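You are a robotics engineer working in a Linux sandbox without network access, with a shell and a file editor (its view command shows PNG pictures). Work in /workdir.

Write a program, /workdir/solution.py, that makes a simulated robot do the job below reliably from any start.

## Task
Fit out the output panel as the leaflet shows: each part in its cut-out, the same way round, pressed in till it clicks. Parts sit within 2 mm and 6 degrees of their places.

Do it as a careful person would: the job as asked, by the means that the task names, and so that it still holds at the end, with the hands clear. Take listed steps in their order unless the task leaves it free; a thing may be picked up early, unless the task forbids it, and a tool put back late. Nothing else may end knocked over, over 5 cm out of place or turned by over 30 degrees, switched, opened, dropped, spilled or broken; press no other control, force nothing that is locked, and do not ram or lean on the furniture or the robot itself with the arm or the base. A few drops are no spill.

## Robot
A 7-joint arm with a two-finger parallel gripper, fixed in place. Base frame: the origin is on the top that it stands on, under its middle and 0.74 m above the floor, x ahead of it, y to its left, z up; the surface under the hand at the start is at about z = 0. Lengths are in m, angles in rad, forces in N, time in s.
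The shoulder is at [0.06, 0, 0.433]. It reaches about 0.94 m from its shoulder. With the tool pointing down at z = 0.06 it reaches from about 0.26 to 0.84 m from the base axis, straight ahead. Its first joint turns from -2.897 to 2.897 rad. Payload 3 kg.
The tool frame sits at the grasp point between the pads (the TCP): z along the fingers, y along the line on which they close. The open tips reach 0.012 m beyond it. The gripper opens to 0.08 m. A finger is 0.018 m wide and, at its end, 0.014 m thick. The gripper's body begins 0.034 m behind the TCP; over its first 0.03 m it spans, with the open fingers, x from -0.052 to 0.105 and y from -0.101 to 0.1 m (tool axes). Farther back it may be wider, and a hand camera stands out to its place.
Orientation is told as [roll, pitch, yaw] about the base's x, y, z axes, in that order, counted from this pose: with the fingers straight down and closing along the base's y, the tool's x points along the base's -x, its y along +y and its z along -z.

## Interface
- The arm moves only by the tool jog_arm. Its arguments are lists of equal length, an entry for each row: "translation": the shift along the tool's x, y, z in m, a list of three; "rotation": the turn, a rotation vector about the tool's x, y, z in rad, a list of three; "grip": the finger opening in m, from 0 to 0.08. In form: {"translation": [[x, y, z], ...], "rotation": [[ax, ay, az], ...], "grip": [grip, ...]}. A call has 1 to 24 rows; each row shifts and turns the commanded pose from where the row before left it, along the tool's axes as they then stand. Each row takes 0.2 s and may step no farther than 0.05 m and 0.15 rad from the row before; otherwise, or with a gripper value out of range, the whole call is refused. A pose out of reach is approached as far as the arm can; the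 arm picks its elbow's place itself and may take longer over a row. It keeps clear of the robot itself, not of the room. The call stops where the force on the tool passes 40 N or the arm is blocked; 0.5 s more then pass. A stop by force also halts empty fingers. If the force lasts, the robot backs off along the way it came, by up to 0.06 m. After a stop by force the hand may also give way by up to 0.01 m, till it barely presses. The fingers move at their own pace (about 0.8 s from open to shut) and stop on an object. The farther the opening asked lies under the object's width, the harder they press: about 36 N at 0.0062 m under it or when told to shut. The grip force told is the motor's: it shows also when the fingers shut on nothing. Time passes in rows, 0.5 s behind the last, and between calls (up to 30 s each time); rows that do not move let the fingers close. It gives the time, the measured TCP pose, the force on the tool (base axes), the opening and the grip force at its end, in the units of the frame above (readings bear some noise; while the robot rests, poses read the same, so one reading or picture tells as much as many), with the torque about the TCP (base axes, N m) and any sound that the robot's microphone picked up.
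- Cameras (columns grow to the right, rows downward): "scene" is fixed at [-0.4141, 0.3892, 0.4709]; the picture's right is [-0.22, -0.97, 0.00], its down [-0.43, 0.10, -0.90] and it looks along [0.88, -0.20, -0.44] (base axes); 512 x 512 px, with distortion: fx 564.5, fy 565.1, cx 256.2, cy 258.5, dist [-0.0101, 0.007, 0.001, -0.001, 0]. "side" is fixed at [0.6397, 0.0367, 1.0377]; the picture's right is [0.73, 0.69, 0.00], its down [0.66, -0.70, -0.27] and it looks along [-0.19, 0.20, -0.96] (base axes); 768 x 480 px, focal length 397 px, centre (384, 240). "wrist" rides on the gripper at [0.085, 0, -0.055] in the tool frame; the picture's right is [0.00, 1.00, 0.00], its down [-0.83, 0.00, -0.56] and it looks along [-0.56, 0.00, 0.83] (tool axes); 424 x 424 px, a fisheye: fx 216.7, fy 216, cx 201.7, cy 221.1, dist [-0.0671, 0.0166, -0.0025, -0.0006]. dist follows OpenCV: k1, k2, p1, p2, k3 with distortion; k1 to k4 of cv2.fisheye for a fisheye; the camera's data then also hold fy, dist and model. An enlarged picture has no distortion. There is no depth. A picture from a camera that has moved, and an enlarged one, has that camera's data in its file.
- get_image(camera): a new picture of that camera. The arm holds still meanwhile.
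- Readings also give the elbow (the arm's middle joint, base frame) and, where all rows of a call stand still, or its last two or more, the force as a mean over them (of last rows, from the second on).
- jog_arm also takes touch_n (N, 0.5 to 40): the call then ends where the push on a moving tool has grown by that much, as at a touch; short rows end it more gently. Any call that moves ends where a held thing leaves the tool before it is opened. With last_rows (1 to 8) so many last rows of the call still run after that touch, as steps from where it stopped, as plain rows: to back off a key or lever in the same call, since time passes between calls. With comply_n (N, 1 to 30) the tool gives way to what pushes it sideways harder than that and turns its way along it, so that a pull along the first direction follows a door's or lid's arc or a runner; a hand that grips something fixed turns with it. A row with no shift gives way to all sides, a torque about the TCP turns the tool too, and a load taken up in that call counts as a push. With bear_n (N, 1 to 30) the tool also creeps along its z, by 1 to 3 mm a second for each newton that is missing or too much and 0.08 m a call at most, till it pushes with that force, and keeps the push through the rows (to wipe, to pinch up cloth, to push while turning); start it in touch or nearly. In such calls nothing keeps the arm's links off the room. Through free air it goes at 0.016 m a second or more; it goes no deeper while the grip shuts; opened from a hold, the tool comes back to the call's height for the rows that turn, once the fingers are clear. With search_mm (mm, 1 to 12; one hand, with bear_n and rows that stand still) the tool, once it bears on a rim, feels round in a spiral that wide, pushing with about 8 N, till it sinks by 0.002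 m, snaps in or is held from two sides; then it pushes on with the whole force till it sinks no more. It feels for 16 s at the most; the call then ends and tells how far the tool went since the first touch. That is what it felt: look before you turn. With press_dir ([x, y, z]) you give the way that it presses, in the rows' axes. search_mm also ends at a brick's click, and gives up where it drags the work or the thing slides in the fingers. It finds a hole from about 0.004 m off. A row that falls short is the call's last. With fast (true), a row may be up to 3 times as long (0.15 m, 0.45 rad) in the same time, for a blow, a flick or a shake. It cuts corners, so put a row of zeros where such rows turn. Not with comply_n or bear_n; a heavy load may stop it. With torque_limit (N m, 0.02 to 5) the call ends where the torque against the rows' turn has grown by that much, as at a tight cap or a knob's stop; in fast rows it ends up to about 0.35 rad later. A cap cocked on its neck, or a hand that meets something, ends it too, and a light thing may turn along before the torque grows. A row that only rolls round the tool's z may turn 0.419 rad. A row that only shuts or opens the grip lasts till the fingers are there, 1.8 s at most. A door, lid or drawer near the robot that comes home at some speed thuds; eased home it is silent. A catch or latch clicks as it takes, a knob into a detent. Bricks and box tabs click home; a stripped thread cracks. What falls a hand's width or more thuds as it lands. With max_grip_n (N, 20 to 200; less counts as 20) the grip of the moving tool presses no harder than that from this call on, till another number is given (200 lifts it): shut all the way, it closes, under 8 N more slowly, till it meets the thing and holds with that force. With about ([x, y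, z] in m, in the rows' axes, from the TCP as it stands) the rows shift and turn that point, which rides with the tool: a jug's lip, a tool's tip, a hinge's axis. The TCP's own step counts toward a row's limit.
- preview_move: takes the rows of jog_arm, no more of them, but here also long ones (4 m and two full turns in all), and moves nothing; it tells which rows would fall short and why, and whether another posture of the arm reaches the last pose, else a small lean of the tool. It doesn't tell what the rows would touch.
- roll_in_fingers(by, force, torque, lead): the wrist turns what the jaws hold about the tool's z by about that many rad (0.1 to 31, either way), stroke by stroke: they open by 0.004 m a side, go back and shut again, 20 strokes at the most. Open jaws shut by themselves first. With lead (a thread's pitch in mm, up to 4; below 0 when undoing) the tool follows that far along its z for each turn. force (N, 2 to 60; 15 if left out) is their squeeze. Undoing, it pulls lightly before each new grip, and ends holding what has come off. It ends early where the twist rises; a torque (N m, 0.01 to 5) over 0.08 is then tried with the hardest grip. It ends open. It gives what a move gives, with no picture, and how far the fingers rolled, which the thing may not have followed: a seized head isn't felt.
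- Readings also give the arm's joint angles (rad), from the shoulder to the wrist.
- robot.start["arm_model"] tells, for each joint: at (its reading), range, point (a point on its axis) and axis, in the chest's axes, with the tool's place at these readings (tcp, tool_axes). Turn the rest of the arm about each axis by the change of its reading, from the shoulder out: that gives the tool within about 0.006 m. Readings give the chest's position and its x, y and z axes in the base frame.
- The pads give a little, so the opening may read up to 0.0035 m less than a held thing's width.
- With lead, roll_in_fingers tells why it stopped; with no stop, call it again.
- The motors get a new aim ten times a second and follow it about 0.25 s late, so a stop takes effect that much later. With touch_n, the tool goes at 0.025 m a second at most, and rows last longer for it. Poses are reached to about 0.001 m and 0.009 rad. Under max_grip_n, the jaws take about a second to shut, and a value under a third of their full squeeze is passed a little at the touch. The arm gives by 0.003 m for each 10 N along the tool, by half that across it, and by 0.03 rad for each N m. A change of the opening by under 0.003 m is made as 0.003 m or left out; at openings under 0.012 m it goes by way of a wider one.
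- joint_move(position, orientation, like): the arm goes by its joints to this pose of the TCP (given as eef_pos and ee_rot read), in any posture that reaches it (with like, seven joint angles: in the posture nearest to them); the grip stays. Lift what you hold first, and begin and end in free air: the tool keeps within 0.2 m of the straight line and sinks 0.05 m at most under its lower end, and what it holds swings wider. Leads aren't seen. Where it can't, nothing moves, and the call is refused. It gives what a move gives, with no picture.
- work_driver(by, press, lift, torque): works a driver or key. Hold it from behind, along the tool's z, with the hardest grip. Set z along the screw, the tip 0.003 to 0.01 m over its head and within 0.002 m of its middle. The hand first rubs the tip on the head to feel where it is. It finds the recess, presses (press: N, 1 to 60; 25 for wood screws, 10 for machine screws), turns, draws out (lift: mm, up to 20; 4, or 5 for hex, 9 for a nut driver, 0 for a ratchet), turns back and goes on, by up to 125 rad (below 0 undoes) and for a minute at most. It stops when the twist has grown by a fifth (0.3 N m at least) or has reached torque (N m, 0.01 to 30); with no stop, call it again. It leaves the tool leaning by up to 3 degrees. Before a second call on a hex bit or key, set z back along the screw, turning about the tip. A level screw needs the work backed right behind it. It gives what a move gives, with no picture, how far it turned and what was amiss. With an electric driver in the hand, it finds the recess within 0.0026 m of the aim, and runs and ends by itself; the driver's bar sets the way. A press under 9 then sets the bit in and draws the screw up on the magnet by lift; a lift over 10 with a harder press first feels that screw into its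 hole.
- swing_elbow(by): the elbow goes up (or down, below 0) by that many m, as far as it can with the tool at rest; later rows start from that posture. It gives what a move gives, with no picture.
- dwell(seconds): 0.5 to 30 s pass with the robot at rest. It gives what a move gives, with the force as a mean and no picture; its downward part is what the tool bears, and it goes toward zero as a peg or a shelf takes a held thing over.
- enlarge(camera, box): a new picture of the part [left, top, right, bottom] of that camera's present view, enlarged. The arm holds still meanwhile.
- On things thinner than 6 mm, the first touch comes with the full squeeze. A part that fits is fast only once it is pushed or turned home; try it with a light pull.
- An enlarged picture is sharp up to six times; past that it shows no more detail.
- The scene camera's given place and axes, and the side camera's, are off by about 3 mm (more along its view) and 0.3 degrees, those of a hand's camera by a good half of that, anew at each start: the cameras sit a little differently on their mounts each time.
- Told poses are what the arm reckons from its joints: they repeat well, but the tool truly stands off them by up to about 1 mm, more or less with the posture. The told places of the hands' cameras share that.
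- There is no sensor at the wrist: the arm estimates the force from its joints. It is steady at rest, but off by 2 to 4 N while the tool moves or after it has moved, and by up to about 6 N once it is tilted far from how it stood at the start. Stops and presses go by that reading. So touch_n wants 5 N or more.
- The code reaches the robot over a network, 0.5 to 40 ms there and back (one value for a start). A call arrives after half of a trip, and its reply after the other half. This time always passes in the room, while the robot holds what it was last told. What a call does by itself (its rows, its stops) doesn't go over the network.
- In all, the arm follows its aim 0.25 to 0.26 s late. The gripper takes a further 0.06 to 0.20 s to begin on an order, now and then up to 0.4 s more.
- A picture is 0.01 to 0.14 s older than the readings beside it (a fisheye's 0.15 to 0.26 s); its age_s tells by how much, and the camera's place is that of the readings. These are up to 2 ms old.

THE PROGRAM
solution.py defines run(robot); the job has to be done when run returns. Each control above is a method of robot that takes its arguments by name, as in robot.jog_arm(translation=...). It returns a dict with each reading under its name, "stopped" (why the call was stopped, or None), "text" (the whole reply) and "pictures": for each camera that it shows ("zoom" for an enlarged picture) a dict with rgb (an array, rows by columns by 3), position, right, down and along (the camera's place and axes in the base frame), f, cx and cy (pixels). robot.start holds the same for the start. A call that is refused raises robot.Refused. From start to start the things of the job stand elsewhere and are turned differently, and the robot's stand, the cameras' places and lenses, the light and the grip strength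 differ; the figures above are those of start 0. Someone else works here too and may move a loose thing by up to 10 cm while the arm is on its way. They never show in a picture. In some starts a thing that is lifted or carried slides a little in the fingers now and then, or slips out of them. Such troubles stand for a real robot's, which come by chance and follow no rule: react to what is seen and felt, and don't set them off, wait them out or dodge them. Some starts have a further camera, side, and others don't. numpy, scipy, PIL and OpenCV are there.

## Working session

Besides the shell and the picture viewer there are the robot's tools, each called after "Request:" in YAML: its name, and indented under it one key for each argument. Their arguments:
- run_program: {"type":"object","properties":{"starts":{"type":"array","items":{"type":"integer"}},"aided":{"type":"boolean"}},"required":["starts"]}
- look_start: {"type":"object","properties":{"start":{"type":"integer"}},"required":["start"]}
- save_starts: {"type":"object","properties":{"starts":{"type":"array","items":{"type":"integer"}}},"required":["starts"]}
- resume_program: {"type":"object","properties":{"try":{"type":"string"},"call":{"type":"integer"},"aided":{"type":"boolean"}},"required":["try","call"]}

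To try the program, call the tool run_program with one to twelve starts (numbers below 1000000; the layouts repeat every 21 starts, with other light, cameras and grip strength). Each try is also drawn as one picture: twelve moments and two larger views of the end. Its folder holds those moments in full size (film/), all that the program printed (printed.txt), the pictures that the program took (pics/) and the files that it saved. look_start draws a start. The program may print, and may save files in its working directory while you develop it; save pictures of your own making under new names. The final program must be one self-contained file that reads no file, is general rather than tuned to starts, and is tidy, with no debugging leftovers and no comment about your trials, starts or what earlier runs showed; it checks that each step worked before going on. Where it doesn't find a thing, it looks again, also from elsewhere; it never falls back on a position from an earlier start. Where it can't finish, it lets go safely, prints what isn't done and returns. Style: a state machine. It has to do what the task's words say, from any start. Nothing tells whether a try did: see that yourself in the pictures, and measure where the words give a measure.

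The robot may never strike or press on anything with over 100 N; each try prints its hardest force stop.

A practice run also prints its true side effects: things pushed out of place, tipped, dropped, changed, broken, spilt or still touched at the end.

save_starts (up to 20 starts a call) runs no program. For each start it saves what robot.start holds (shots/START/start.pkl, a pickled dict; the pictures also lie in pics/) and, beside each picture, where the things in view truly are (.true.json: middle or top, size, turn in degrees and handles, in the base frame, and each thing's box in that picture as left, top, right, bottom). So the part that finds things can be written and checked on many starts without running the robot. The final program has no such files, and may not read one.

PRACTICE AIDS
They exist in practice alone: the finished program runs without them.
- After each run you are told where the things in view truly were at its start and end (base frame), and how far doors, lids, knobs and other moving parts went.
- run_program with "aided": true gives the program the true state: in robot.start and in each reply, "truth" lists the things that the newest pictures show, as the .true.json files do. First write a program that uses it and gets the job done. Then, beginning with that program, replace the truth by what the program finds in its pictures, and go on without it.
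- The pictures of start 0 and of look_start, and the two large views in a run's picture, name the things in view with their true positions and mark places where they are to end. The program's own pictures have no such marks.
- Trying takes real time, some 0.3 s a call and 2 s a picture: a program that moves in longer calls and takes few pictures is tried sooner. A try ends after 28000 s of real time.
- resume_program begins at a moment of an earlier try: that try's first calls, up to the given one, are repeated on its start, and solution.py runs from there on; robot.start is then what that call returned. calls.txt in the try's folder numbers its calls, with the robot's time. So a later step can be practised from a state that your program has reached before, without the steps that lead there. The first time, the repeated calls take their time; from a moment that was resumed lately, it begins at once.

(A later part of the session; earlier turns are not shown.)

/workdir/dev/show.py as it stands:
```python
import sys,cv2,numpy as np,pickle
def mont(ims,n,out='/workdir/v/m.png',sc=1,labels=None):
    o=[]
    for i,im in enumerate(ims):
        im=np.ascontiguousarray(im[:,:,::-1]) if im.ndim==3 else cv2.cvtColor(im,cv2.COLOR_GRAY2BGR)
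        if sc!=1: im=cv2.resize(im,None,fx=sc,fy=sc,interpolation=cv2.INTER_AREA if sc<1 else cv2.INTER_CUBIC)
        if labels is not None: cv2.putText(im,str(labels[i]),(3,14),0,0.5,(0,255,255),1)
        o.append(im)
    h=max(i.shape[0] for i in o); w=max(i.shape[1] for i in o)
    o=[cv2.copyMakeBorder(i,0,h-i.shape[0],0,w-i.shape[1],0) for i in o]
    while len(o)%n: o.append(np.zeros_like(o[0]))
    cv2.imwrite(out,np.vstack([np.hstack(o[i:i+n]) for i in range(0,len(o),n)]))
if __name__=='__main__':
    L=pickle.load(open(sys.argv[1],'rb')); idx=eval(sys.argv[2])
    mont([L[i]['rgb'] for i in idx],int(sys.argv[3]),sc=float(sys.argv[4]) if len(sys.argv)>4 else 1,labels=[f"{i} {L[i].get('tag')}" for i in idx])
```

Request:
run_program:
  starts: [4,16,10]
  aided: true

```text
start 4: the program ran to its end; ended at 124 s after 121 calls; force stops 0; side effects: none; picture: runs/005_start4/film.png
truly, at the start (base frame, m): mains outlet middle [0.296, -0.054, 0.028], turned -67.0 degrees; mains outlet middle [0.283, 0.064, 0.028], turned -45.0 degrees; volt meter middle [0.815, -0.278, 0.014], turned -115.0 degrees; charging module middle [0.736, -0.162, 0.024], turned -82.0 degrees; rocker switch middle [0.735, -0.247, 0.031], turned -45.0 degrees; reset breaker middle [0.582, -0.224, 0.024], turned -134.0 degrees; pilot lamp middle [0.585, -0.364, 0.008], turned -126.0 degrees; output panel middle [0.491, -0.081, 0.042], turned -45.0 degrees; output panel pallet middle [0.491, -0.081, 0.023], turned -45.0 degrees
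truly, at the end (base frame, m): mains outlet middle [0.296, -0.054, 0.028], turned -67.0 degrees; mains outlet middle [0.283, 0.064, 0.028], turned -45.0 degrees; volt meter middle [0.815, -0.278, 0.014], turned -115.0 degrees; charging module middle [0.736, -0.162, 0.024], turned -82.0 degrees; rocker switch middle [0.735, -0.247, 0.031], turned -45.0 degrees; reset breaker middle [0.582, -0.224, 0.024], turned -134.0 degrees; pilot lamp middle [0.585, -0.364, 0.008], turned -126.0 degrees; output panel middle [0.491, -0.081, 0.042], turned -45.0 degrees; output panel pallet middle [0.491, -0.081, 0.023], turned -45.0 degrees
445, 1.136, 0.108, 1.11, -0.127, 0.906, -1.018]
go [ 0.7732 -0.2626  0.11  ] err mm [-0.3  0.5  0.5] [ 0.001 -0.003 -0.001] [0.0, -2.7, -1.4] [-0.311, 1.127, -0.065, 1.124, 0.077, 0.892, -0.031]
go [ 0.7247 -0.1733  0.11  ] err mm [ 0.7 -0.7 -0.2] [ 0.004 -0.001 -0.002] [1.4, -1.4, -0.6] [-0.222, 0.892, -0.038, 1.585, 0.054, 0.668, -0.051]
go [ 0.7123 -0.1609  0.1   ] err mm [-0.6  0.6 -0.4] [-0.002 -0.001  0.001] [0.0, -1.1, -1.9] [-0.028, 0.892, -0.232, 1.651, 0.304, 0.635, 0.859]
go [ 0.7222 -0.1765  0.11  ] err mm [0.2 0.2 1.1] [-0.004 -0.     0.001] [0.5, -0.1, -2.6] [-0.394, 0.89, 0.154, 1.595, -0.199, 0.672, -0.955]
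go [ 0.7548 -0.2034  0.11  ] err mm [ 0.5  0.8 -0.8] [0.009 0.001 0.001] [0.4, -1.5, 0.1] [-0.258, 1.0, -0.033, 1.372, 0.052, 0.775, -0.08]
go [ 0.735 -0.247  0.11 ] err mm [-0.1 -0.3  0.2] [ 0.001 -0.003 -0.002] [0.4, -0.6, 0.1] [-0.302, 0.979, -0.063, 1.412, 0.079, 0.75, -0.04]
go [ 0.7316 -0.2273  0.1   ] err mm [0.3 0.4 0.8] [-0.001  0.003 -0.007] [-0.3, -1.3, -1.2] [-0.119, 0.993, -0.251, 1.447, 0.311, 0.744, 0.915]
go [ 0.7197 -0.2598  0.11  ] err mm [-0.5 -0.9 -0.5] [-0.005 -0.005  0.009] [0.9, 0.2, -0.7] [-0.483, 0.953, 0.129, 1.473, -0.166, 0.719, -0.99]
go [ 0.7737 -0.2612  0.11  ] err mm [1.1 1.  0.7] [ 0.003  0.001 -0.   ] [0.5, -0.8, -1.8] [-0.314, 1.134, -0.056, 1.108, 0.066, 0.902, -0.028]
go [ 0.582 -0.224  0.11 ] err mm [-0.3  0.7 -0.2] [-0.001 -0.002  0.   ] [0.7, -0.8, -0.8] [-0.332, 0.637, -0.065, 2.107, 0.099, 0.398, -0.07]
go [ 0.5796 -0.2041  0.1   ] err mm [-0.   0.2  0. ] [ 0.003 -0.007 -0.003] [-0.3, -2.8, -0.9] [-0.091, 0.668, -0.243, 2.119, 0.408, 0.393, 0.792]
go [ 0.566 -0.236  0.11 ] err mm [-0.4 -1.1  0.8] [ 0.001  0.006 -0.002] [0.4, 0.3, -1.6] [-0.602, 0.625, 0.141, 2.133, -0.218, 0.403, -0.925]
go [ 0.6279 -0.2437  0.11  ] err mm [-0.2  0.5 -0.2] [-0.007 -0.002 -0.001] [-2.0, -1.6, -1.7] [-0.346, 0.731, -0.058, 1.911, 0.068, 0.497, -0.04]
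go [ 0.585 -0.364  0.11 ] err mm [-0.4  0.3 -0.9] [ 0.005  0.    -0.001] [0.4, -1.1, -1.0] [-0.511, 0.778, -0.096, 1.815, 0.133, 0.555, -0.084]
go [ 0.5867 -0.3441  0.1   ] err mm [-0.3 -0.1 -0.5] [-0.    -0.002 -0.005] [1.2, -1.9, 0.7] [-0.29, 0.81, -0.286, 1.836, 0.401, 0.552, 0.822]
go [ 0.5669 -0.3725  0.11  ] err mm [-0.  -0.5  0.3] [0.005 0.005 0.002] [2.4, 0.1, -1.8] [-0.737, 0.757, 0.099, 1.854, -0.129, 0.543, -0.995]
go [ 0.6261 -0.3925  0.11  ] err mm [0.1 0.3 0.4] [ 0.001 -0.003  0.   ] [-0.9, -1.3, -1.3] [-0.518, 0.894, -0.099, 1.581, 0.131, 0.672, -0.077]

start 16: the program ran to its end; ended at 134 s after 133 calls; force stops 0; side effects: none; picture: runs/005_start16/film.png
truly, at the start (base frame, m): mains outlet middle [0.299, 0.199, 0.028], turned -106.0 degrees; mains outlet middle [0.247, -0.006, 0.028], turned 60.0 degrees; volt meter middle [0.619, -0.202, 0.027], turned -45.0 degrees; charging module middle [0.551, -0.417, 0.015], turned -58.0 degrees; rocker switch middle [0.687, -0.337, 0.017], turned -69.0 degrees; reset breaker middle [0.681, -0.192, 0.024], turned -145.0 degrees; pilot lamp middle [0.484, -0.251, 0.022], turned -171.0 degrees; output panel middle [0.421, -0.081, 0.042], turned -45.0 degrees; output panel pallet middle [0.421, -0.081, 0.023], turned -45.0 degrees; panel leaflet middle [0.628, 0.072, 0.133], turned -49.0 degrees
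truly, at the end (base frame, m): mains outlet middle [0.299, 0.199, 0.028], turned -106.0 degrees; mains outlet middle [0.247, -0.006, 0.028], turned 60.0 degrees; volt meter middle [0.619, -0.202, 0.027], turned -45.0 degrees; charging module middle [0.551, -0.417, 0.015], turned -58.0 degrees; rocker switch middle [0.687, -0.337, 0.017], turned -69.0 degrees; reset breaker middle [0.681, -0.192, 0.024], turned -145.0 degrees; pilot lamp middle [0.484, -0.251, 0.022], turned -171.0 degrees; output panel middle [0.421, -0.081, 0.042], turned -45.0 degrees; output panel pallet middle [0.421, -0.081, 0.023], turned -45.0 degrees; panel leaflet middle [0.628, 0.072, 0.133], turned -49.0 degrees
159, 0.764, -0.504, 1.997, 0.686, 0.559, -1.532]
go [ 0.666 -0.219  0.11 ] err mm [ 0.2  0.3 -0.1] [ 0.001 -0.003 -0.004] [-0.9, -0.1, 0.4] [0.265, 0.958, -0.66, 1.742, 0.836, 0.747, -0.487]
go [ 0.551 -0.417  0.11 ] err mm [0.1 0.2 0. ] [ 0.003  0.003 -0.003] [0.1, 0.2, -0.1] [-0.031, 1.005, -0.738, 1.73, 0.92, 0.796, -0.524]
go [ 0.5546 -0.3973  0.1   ] err mm [ 0.1 -0.1  1.1] [-0.002 -0.002 -0.003] [-1.1, -0.7, 0.3] [0.089, 1.079, -0.838, 1.751, 1.068, 0.841, 0.478]
go [ 0.5322 -0.4237  0.11  ] err mm [-0.1 -0.5 -0.7] [ 0.002  0.004 -0.003] [-1.3, -0.7, 0.5] [-0.164, 0.908, -0.595, 1.785, 0.757, 0.698, -1.531]
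go [ 0.5891 -0.4494  0.11  ] err mm [-0.3  0.3  0.2] [-0.001 -0.002  0.001] [-1.6, -0.7, 0.1] [-0.122, 1.103, -0.726, 1.501, 0.876, 0.881, -0.45]
go [ 0.687 -0.337  0.11 ] err mm [ 0.2 -0.6 -0.3] [-0.002  0.001 -0.001] [-1.8, -0.4, 0.7] [0.026, 1.131, -0.688, 1.403, 0.817, 0.902, -0.4]
go [ 0.6864 -0.317   0.1   ] err mm [-0.4  0.7  0.7] [-0.004  0.002 -0.003] [-1.8, 0.2, 0.9] [0.14, 1.185, -0.794, 1.442, 0.962, 0.932, 0.609]
go [ 0.67   -0.3475  0.11  ] err mm [-0.4 -0.7  0.1] [ 0.002  0.003 -0.001] [-0.2, 0.5, 0.3] [-0.075, 1.042, -0.552, 1.471, 0.663, 0.824, -1.419]
go [ 0.7294 -0.3598  0.11  ] err mm [ 0.2  0.6 -0.1] [-0.001  0.003  0.004] [-0.8, -0.4, -0.6] [-0.089, 1.272, -0.682, 1.079, 0.778, 1.031, -0.305]
go [ 0.6772 -0.1958  0.11  ] err mm [ 0.1 -0.1 -0.2] [ 0.002 -0.003 -0.009] [-0.1, -0.3, 0.5] [0.304, 0.969, -0.665, 1.726, 0.843, 0.756, -0.489]
go [ 0.6652 -0.1838  0.1   ] err mm [-0.3  0.4 -0.7] [-0.002 -0.004  0.005] [-0.4, -1.2, 0.2] [0.431, 1.037, -0.778, 1.766, 1.011, 0.791, 0.468]
go [ 0.6663 -0.2056  0.11  ] err mm [ 0.3 -0.  -0.5] [-0.004  0.002  0.002] [-0.8, 0.3, -0.4] [0.159, 0.88, -0.506, 1.775, 0.646, 0.66, -1.468]
go [ 0.7085 -0.2271  0.11  ] err mm [ 0.2 -0.2 -0.5] [-0.002  0.001 -0.   ] [-0.4, -0.8, -0.5] [0.209, 1.058, -0.661, 1.538, 0.805, 0.836, -0.463]
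go [ 0.484 -0.251  0.11 ] err mm [ 0.1  0.3 -0.1] [ 0.004 -0.    -0.003] [-1.3, -0.8, 0.1] [0.291, 0.709, -0.7, 2.283, 1.037, 0.513, -0.712]
go [ 0.4842 -0.231   0.1   ] err mm [-0.  -0.2  0.7] [-0.002 -0.002 -0.003] [-1.8, -1.4, 1.2] [0.44, 0.794, -0.789, 2.286, 1.196, 0.572, 0.278]
go [ 0.4666 -0.2608  0.11  ] err mm [-0.1  0.5 -0.7] [-0.001  0.002  0.008] [-0.9, 0.1, -0.2] [0.106, 0.618, -0.548, 2.335, 0.883, 0.4, -1.717]
go [ 0.527  -0.2765  0.11  ] err mm [ 0.6 -0.1  0.6] [ 0.002 -0.001 -0.006] [-0.9, 0.4, -0.3] [0.248, 0.796, -0.712, 2.119, 0.981, 0.6, -0.644]

start 10: the program ran to its end; ended at 140 s after 133 calls; force stops 0; side effects: none; picture: runs/005_start10/film.png
truly, at the start (base frame, m): mains outlet middle [0.189, 0.403, 0.028], turned -152.0 degrees; mains outlet middle [0.234, 0.179, 0.028], turned -100.0 degrees; volt meter middle [0.71, 0.422, 0.022], turned 89.0 degrees; charging module middle [0.665, 0.174, 0.024], turned 147.0 degrees; rocker switch middle [0.818, 0.266, 0.015], turned -1.0 degrees; reset breaker middle [0.807, 0.16, 0.01], turned -53.0 degrees; pilot lamp middle [0.63, 0.257, 0.022], turned 166.0 degrees; output panel middle [0.455, 0.29, 0.042], turned 0.0 degrees; output panel pallet middle [0.455, 0.29, 0.023], turned 0.0 degrees; panel leaflet middle [0.434, 0.562, 0.133], turned 2.0 degrees
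truly, at the end (base frame, m): mains outlet middle [0.189, 0.403, 0.028], turned -152.0 degrees; mains outlet middle [0.234, 0.179, 0.028], turned -100.0 degrees; volt meter middle [0.71, 0.422, 0.022], turned 89.0 degrees; charging module middle [0.665, 0.174, 0.024], turned 147.0 degrees; rocker switch middle [0.818, 0.266, 0.015], turned -1.0 degrees; reset breaker middle [0.807, 0.16, 0.01], turned -53.0 degrees; pilot lamp middle [0.63, 0.257, 0.022], turned 166.0 degrees; output panel middle [0.455, 0.29, 0.042], turned 0.0 degrees; output panel pallet middle [0.455, 0.29, 0.023], turned 0.0 degrees; panel leaflet middle [0.434, 0.562, 0.133], turned 2.0 degrees
11  ] err mm [-0.5  0.3 -1. ] [0.    0.    0.002] [0.1, -0.6, 0.3] [0.51, 1.11, 0.051, 1.159, -0.059, 0.874, -1.054]
go [0.6974 0.39   0.11  ] err mm [-0.   1.1  0.6] [-0.002 -0.001 -0.003] [0.1, -0.7, 0.7] [0.634, 1.082, -0.119, 1.215, 0.138, 0.853, -0.087]
go [0.665 0.174 0.11 ] err mm [ 0.2  0.9 -1.5] [ 0.004  0.004 -0.001] [-1.0, -0.4, 1.0] [0.464, 0.771, -0.182, 1.847, 0.253, 0.548, -0.164]
go [0.6506 0.1879 0.1   ] err mm [-0.1 -1.8 -0.3] [ 0.004 -0.001  0.003] [0.4, 0.0, 0.4] [0.686, 0.812, -0.372, 1.871, 0.531, 0.555, 0.728]
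go [0.6602 0.1546 0.11  ] err mm [0.1 0.1 1.2] [-0.001 -0.003  0.005] [-0.1, -0.7, 0.0] [0.25, 0.731, 0.003, 1.902, -0.007, 0.506, -1.073]
go [0.7131 0.1878 0.11  ] err mm [ 0.1  0.3 -1.2] [-0.004  0.006 -0.001] [0.9, -0.5, 1.2] [0.447, 0.887, -0.185, 1.613, 0.229, 0.67, -0.133]
go [0.7771 0.2517 0.11  ] err mm [ 0.6 -0.4  0.5] [ 0.005 -0.    -0.005] [0.5, -0.3, 1.7] [0.44, 1.138, -0.162, 1.115, 0.194, 0.901, -0.08]
go [0.7715 0.2672 0.1   ] err mm [-0.1 -0.1  0. ] [ 0.    -0.004  0.001] [0.5, -0.8, 0.6] [0.56, 1.182, -0.316, 1.1, 0.37, 0.908, 0.911]
go [0.7824 0.2359 0.11  ] err mm [0.1 0.6 0.8] [-0.004  0.001 -0.004] [0.3, -0.1, -0.4] [0.309, 1.131, 0.014, 1.114, -0.021, 0.899, -1.052]
go [0.7771 0.2517 0.11  ] err mm [ 0.1  0.  -0.6] [0.003 0.001 0.003] [0.1, 0.4, 1.2] [0.449, 1.141, -0.173, 1.114, 0.204, 0.902, -0.094]
go [0.8031 0.1592 0.11  ] err mm [ 0.1 -0.1  0.6] [ 0.003  0.001 -0.003] [1.9, 0.6, -0.2] [0.333, 1.141, -0.192, 1.114, 0.229, 0.906, -0.098]
go [0.7936 0.1748 0.1   ] err mm [0.7 0.4 0.4] [-0.002  0.002 -0.005] [1.0, -0.5, 2.0] [0.459, 1.171, -0.346, 1.129, 0.405, 0.908, 0.902]
go [0.8008 0.141  0.11  ] err mm [-0.4 -0.6 -0.8] [-0.001 -0.004  0.002] [0.6, 0.1, 1.2] [0.197, 1.101, -0.014, 1.175, 0.014, 0.862, -1.077]
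go [0.8031 0.1592 0.11  ] err mm [ 0.5 -0.4  0. ] [ 0.005  0.002 -0.005] [-0.4, -0.1, -0.2] [0.321, 1.141, -0.173, 1.11, 0.208, 0.908, -0.087]
go [0.63  0.257 0.11 ] err mm [ 0.3 -0.1 -0.4] [-0.001 -0.003 -0.004] [0.1, -1.7, 1.8] [0.576, 0.754, -0.148, 1.873, 0.197, 0.525, -0.126]
go [0.6138 0.2687 0.1   ] err mm [-0.3 -0.4 -0.1] [-0.     0.003  0.004] [0.7, -0.1, 0.3] [0.801, 0.794, -0.339, 1.888, 0.478, 0.543, 0.761]
go [0.628  0.2371 0.11  ] err mm [-0.9  0.5  0.8] [ 0.002 -0.     0.006] [0.7, -0.2, -0.5] [0.344, 0.723, 0.051, 1.92, -0.066, 0.499, -1.037]
go [0.6756 0.2776 0.11  ] err mm [ 0.2 -0.2 -0.6] [ 0.002  0.001 -0.002] [0.1, 0.4, 0.4] [0.548, 0.867, -0.138, 1.644, 0.18, 0.642, -0.106]
```

```bash
cd /workdir; python3 -c "
import pickle,sys
sys.path.insert(0,'dev')
from show import mont
ims=[];lab=[]
for s in (4,16,10):
    L=pickle.load(open(f'runs/005_start{s}/log.pkl','rb'))
    for i,p in enumerate(L):
        t=p['tag']
        if t[0] in('volt meter','charging module','rocker switch','reset breaker','pilot lamp','mains outlet'): ims.append(p['rgb']); lab.append(f'{s}:{i}')
print(len(ims))
mont(ims,10,sc=0.45,labels=lab)
ims=[];lab=[]
for s in (4,16):
    L=pickle.load(open(f'runs/005_start{s}/log.pkl','rb'))
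    for i,p in enumerate(L):
        if (s==4 and i in (0,1,4,6,7,10,2,5,14)) or p['tag'] in('above',) or (p['tag']=='leaf' and s==16): ims.append(p['rgb']); lab.append(f'{s}:{i}')
mont(ims,4,'v/m2.png',sc=0.9,labels=lab)
"
```

```text
68
```

View /workdir/v/m.png

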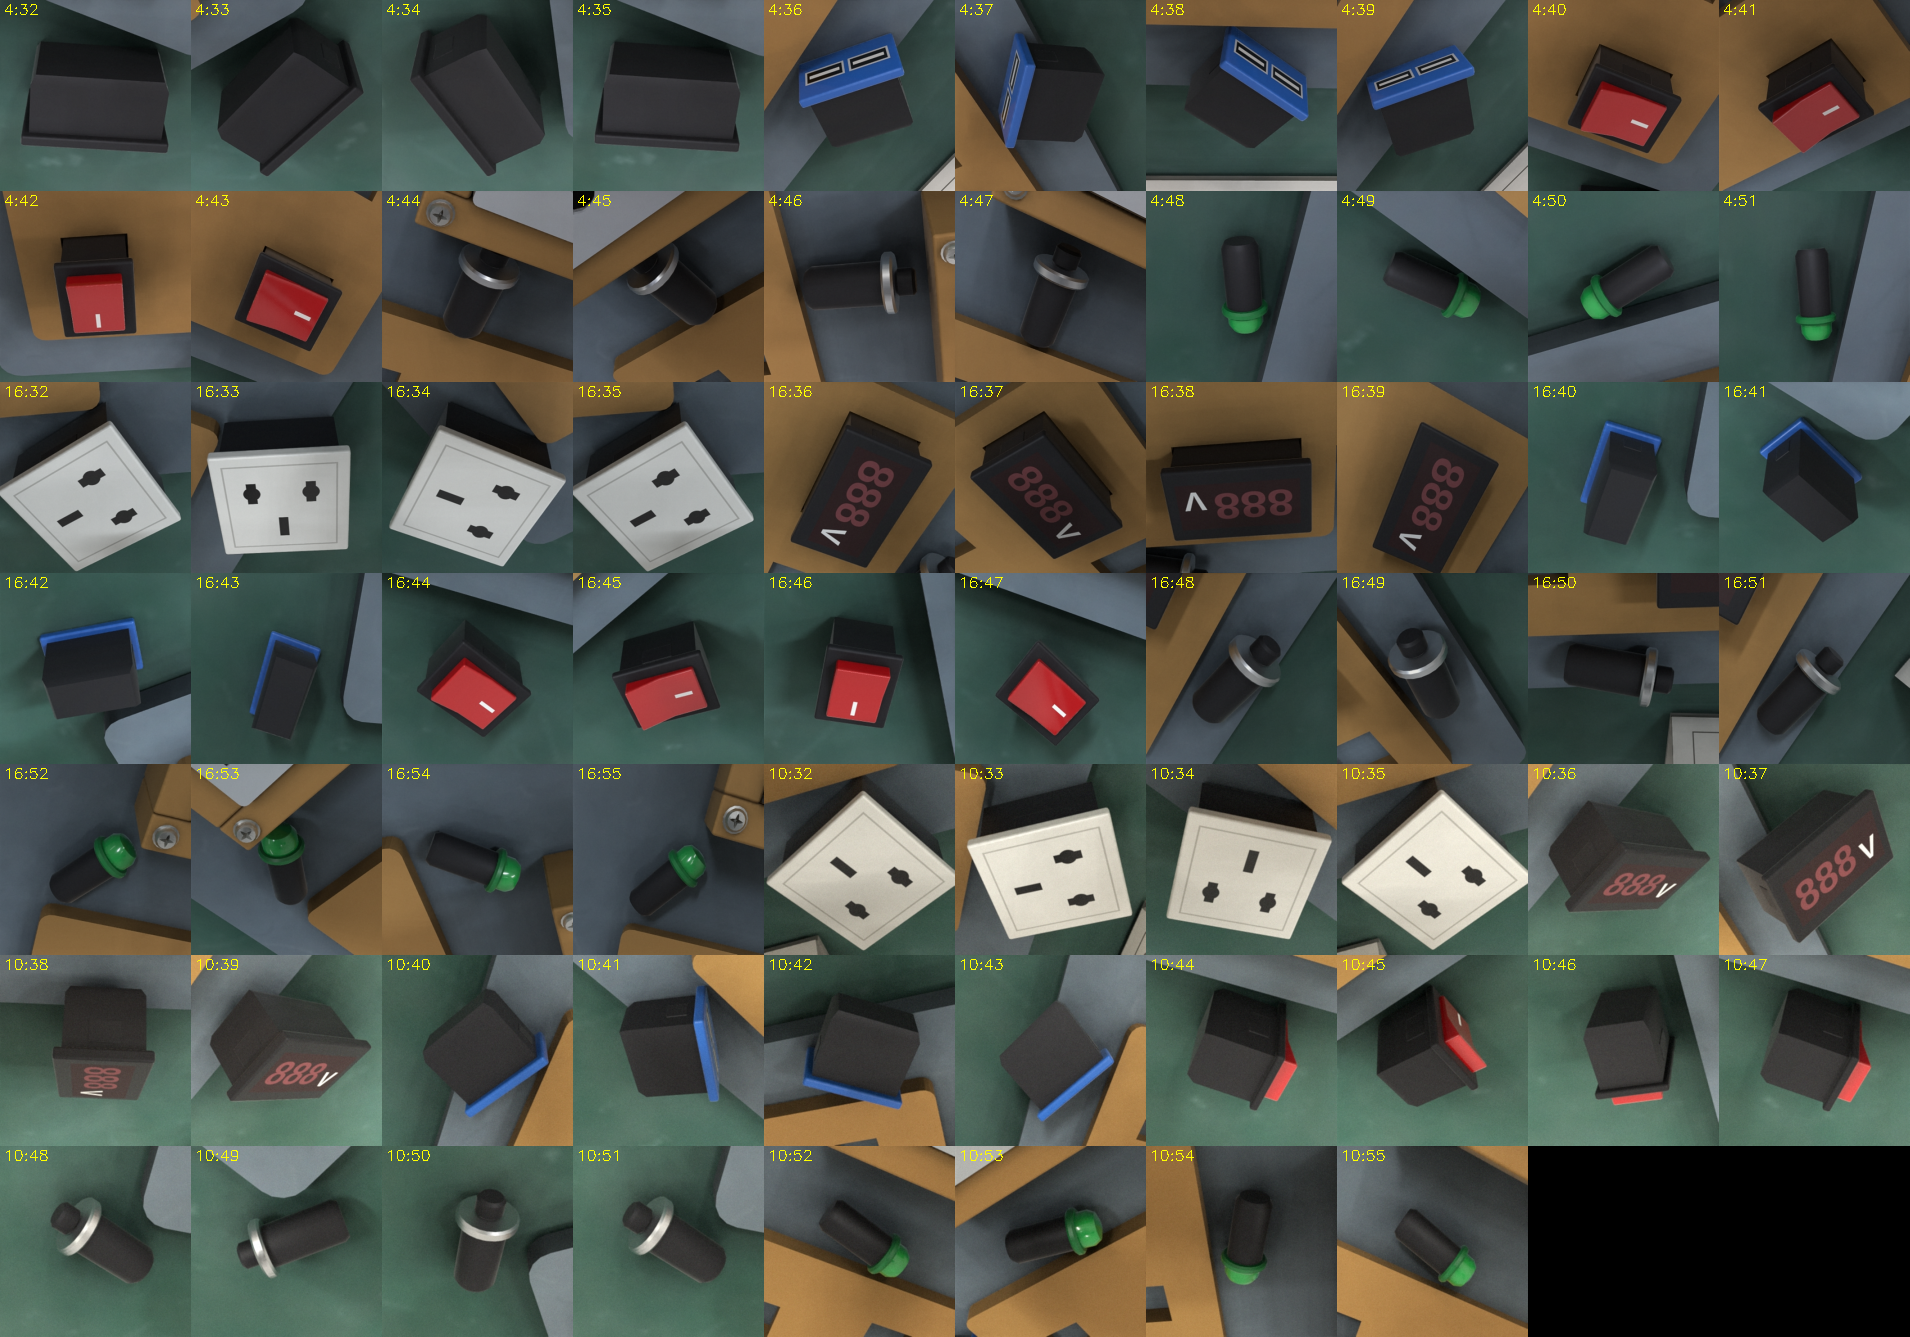

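View /workdir/v/m2.png

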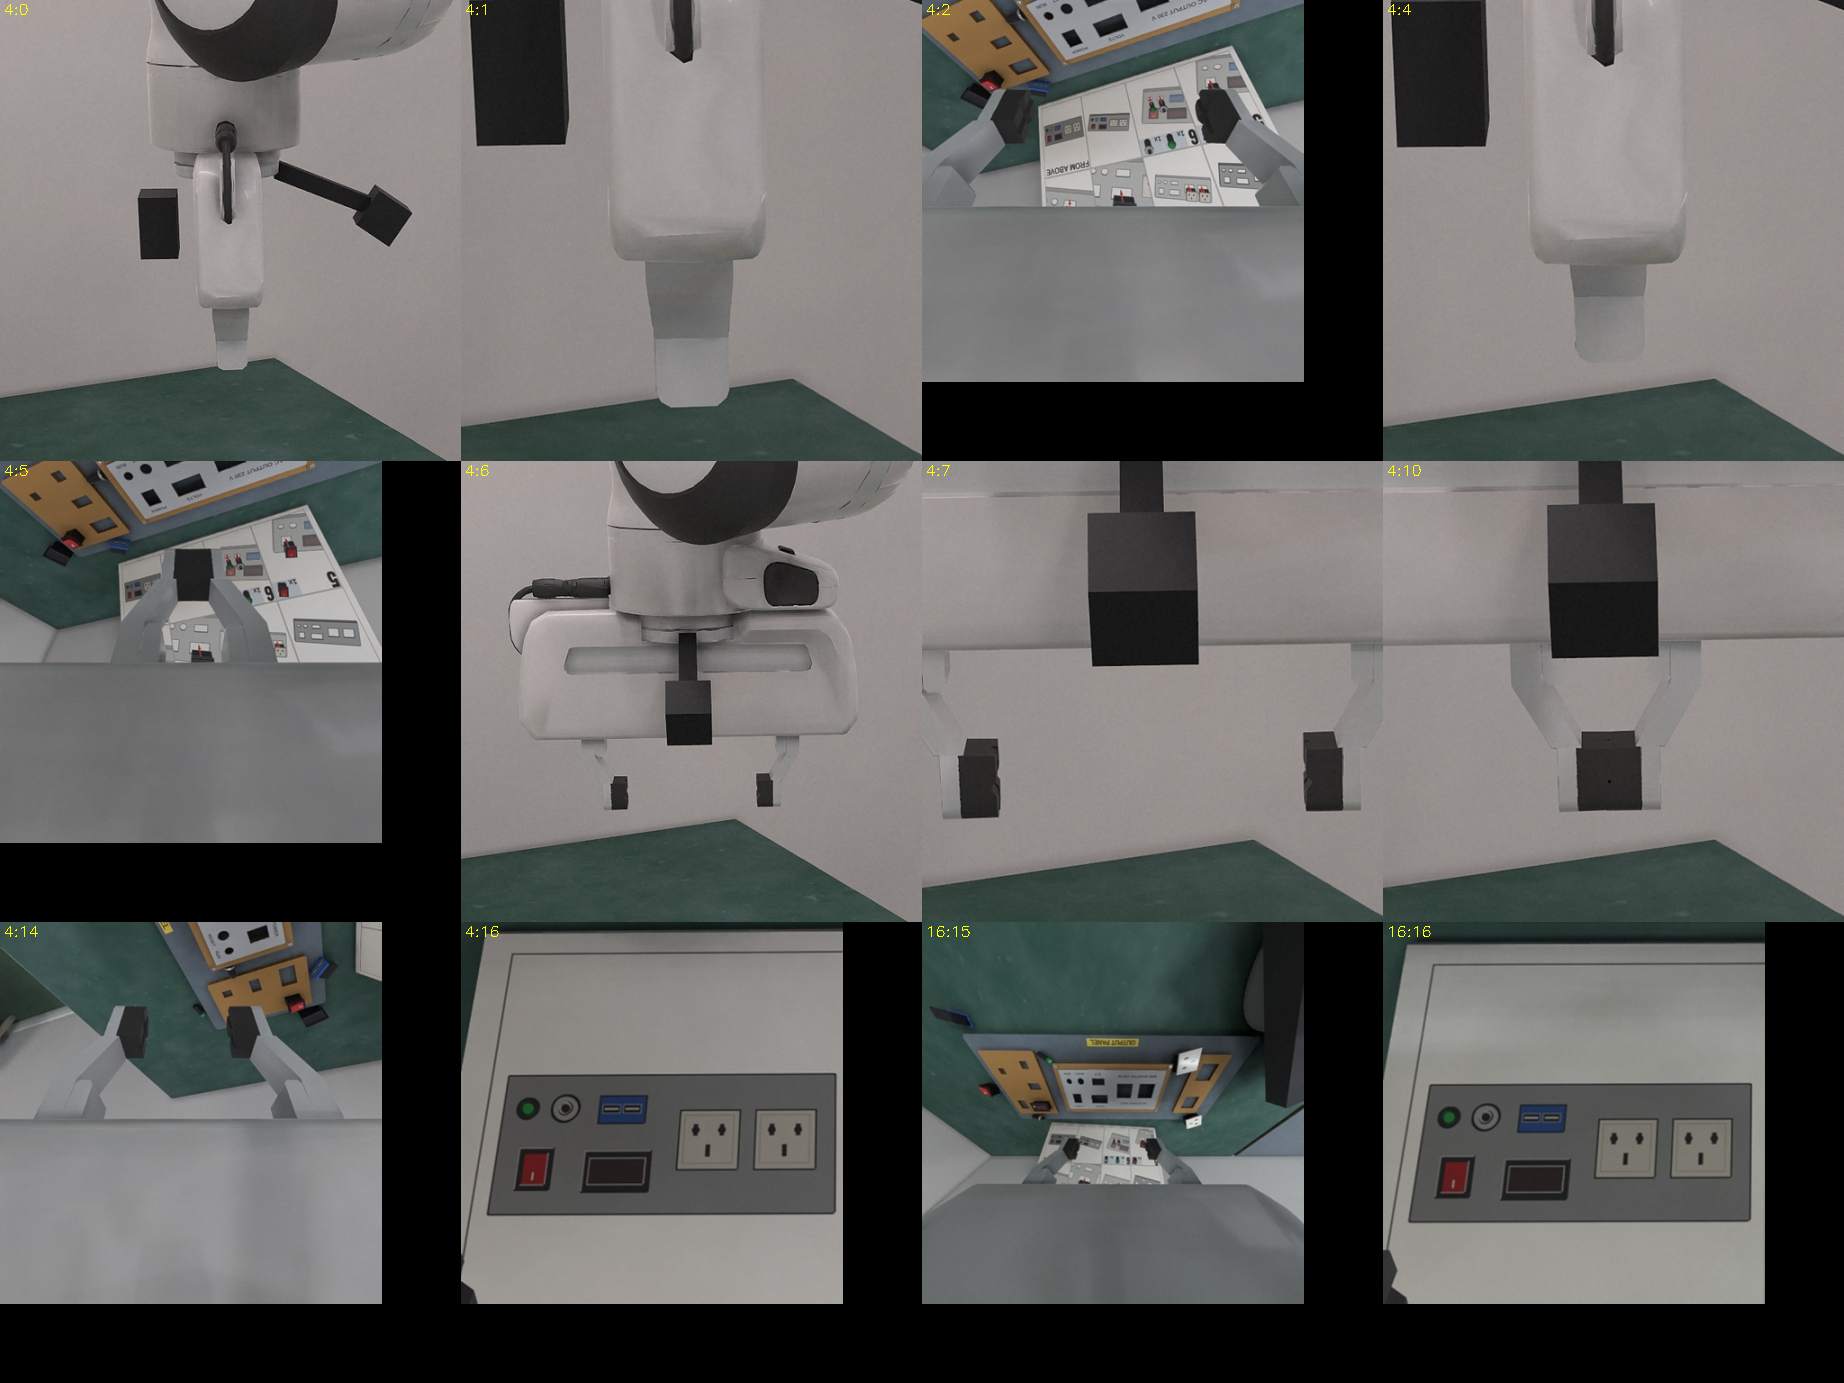

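```bash
cd /workdir; python3 -c "
import pickle,sys,numpy as np,cv2
sys.path.insert(0,'dev')
from show import mont
L={s:pickle.load(open(f'runs/005_start{s}/log.pkl','rb')) for s in (4,16,10)}
sel=[(4,38),(4,37),(4,34),(10,45),(10,47),(16,45),(4,46),(10,49),(4,50),(10,53),(16,33),(16,38)]
g=lambda im:(255*(im/255.)**0.6).astype(np.uint8)
mont([g(L[s][i]['rgb']) for s,i in sel],4,sc=1.1,labels=sel)
im=L[4][16]['rgb'][150:330,20:220]
mont([im],1,'v/m2.png',sc=4)
"
```

```text
(no output)
```

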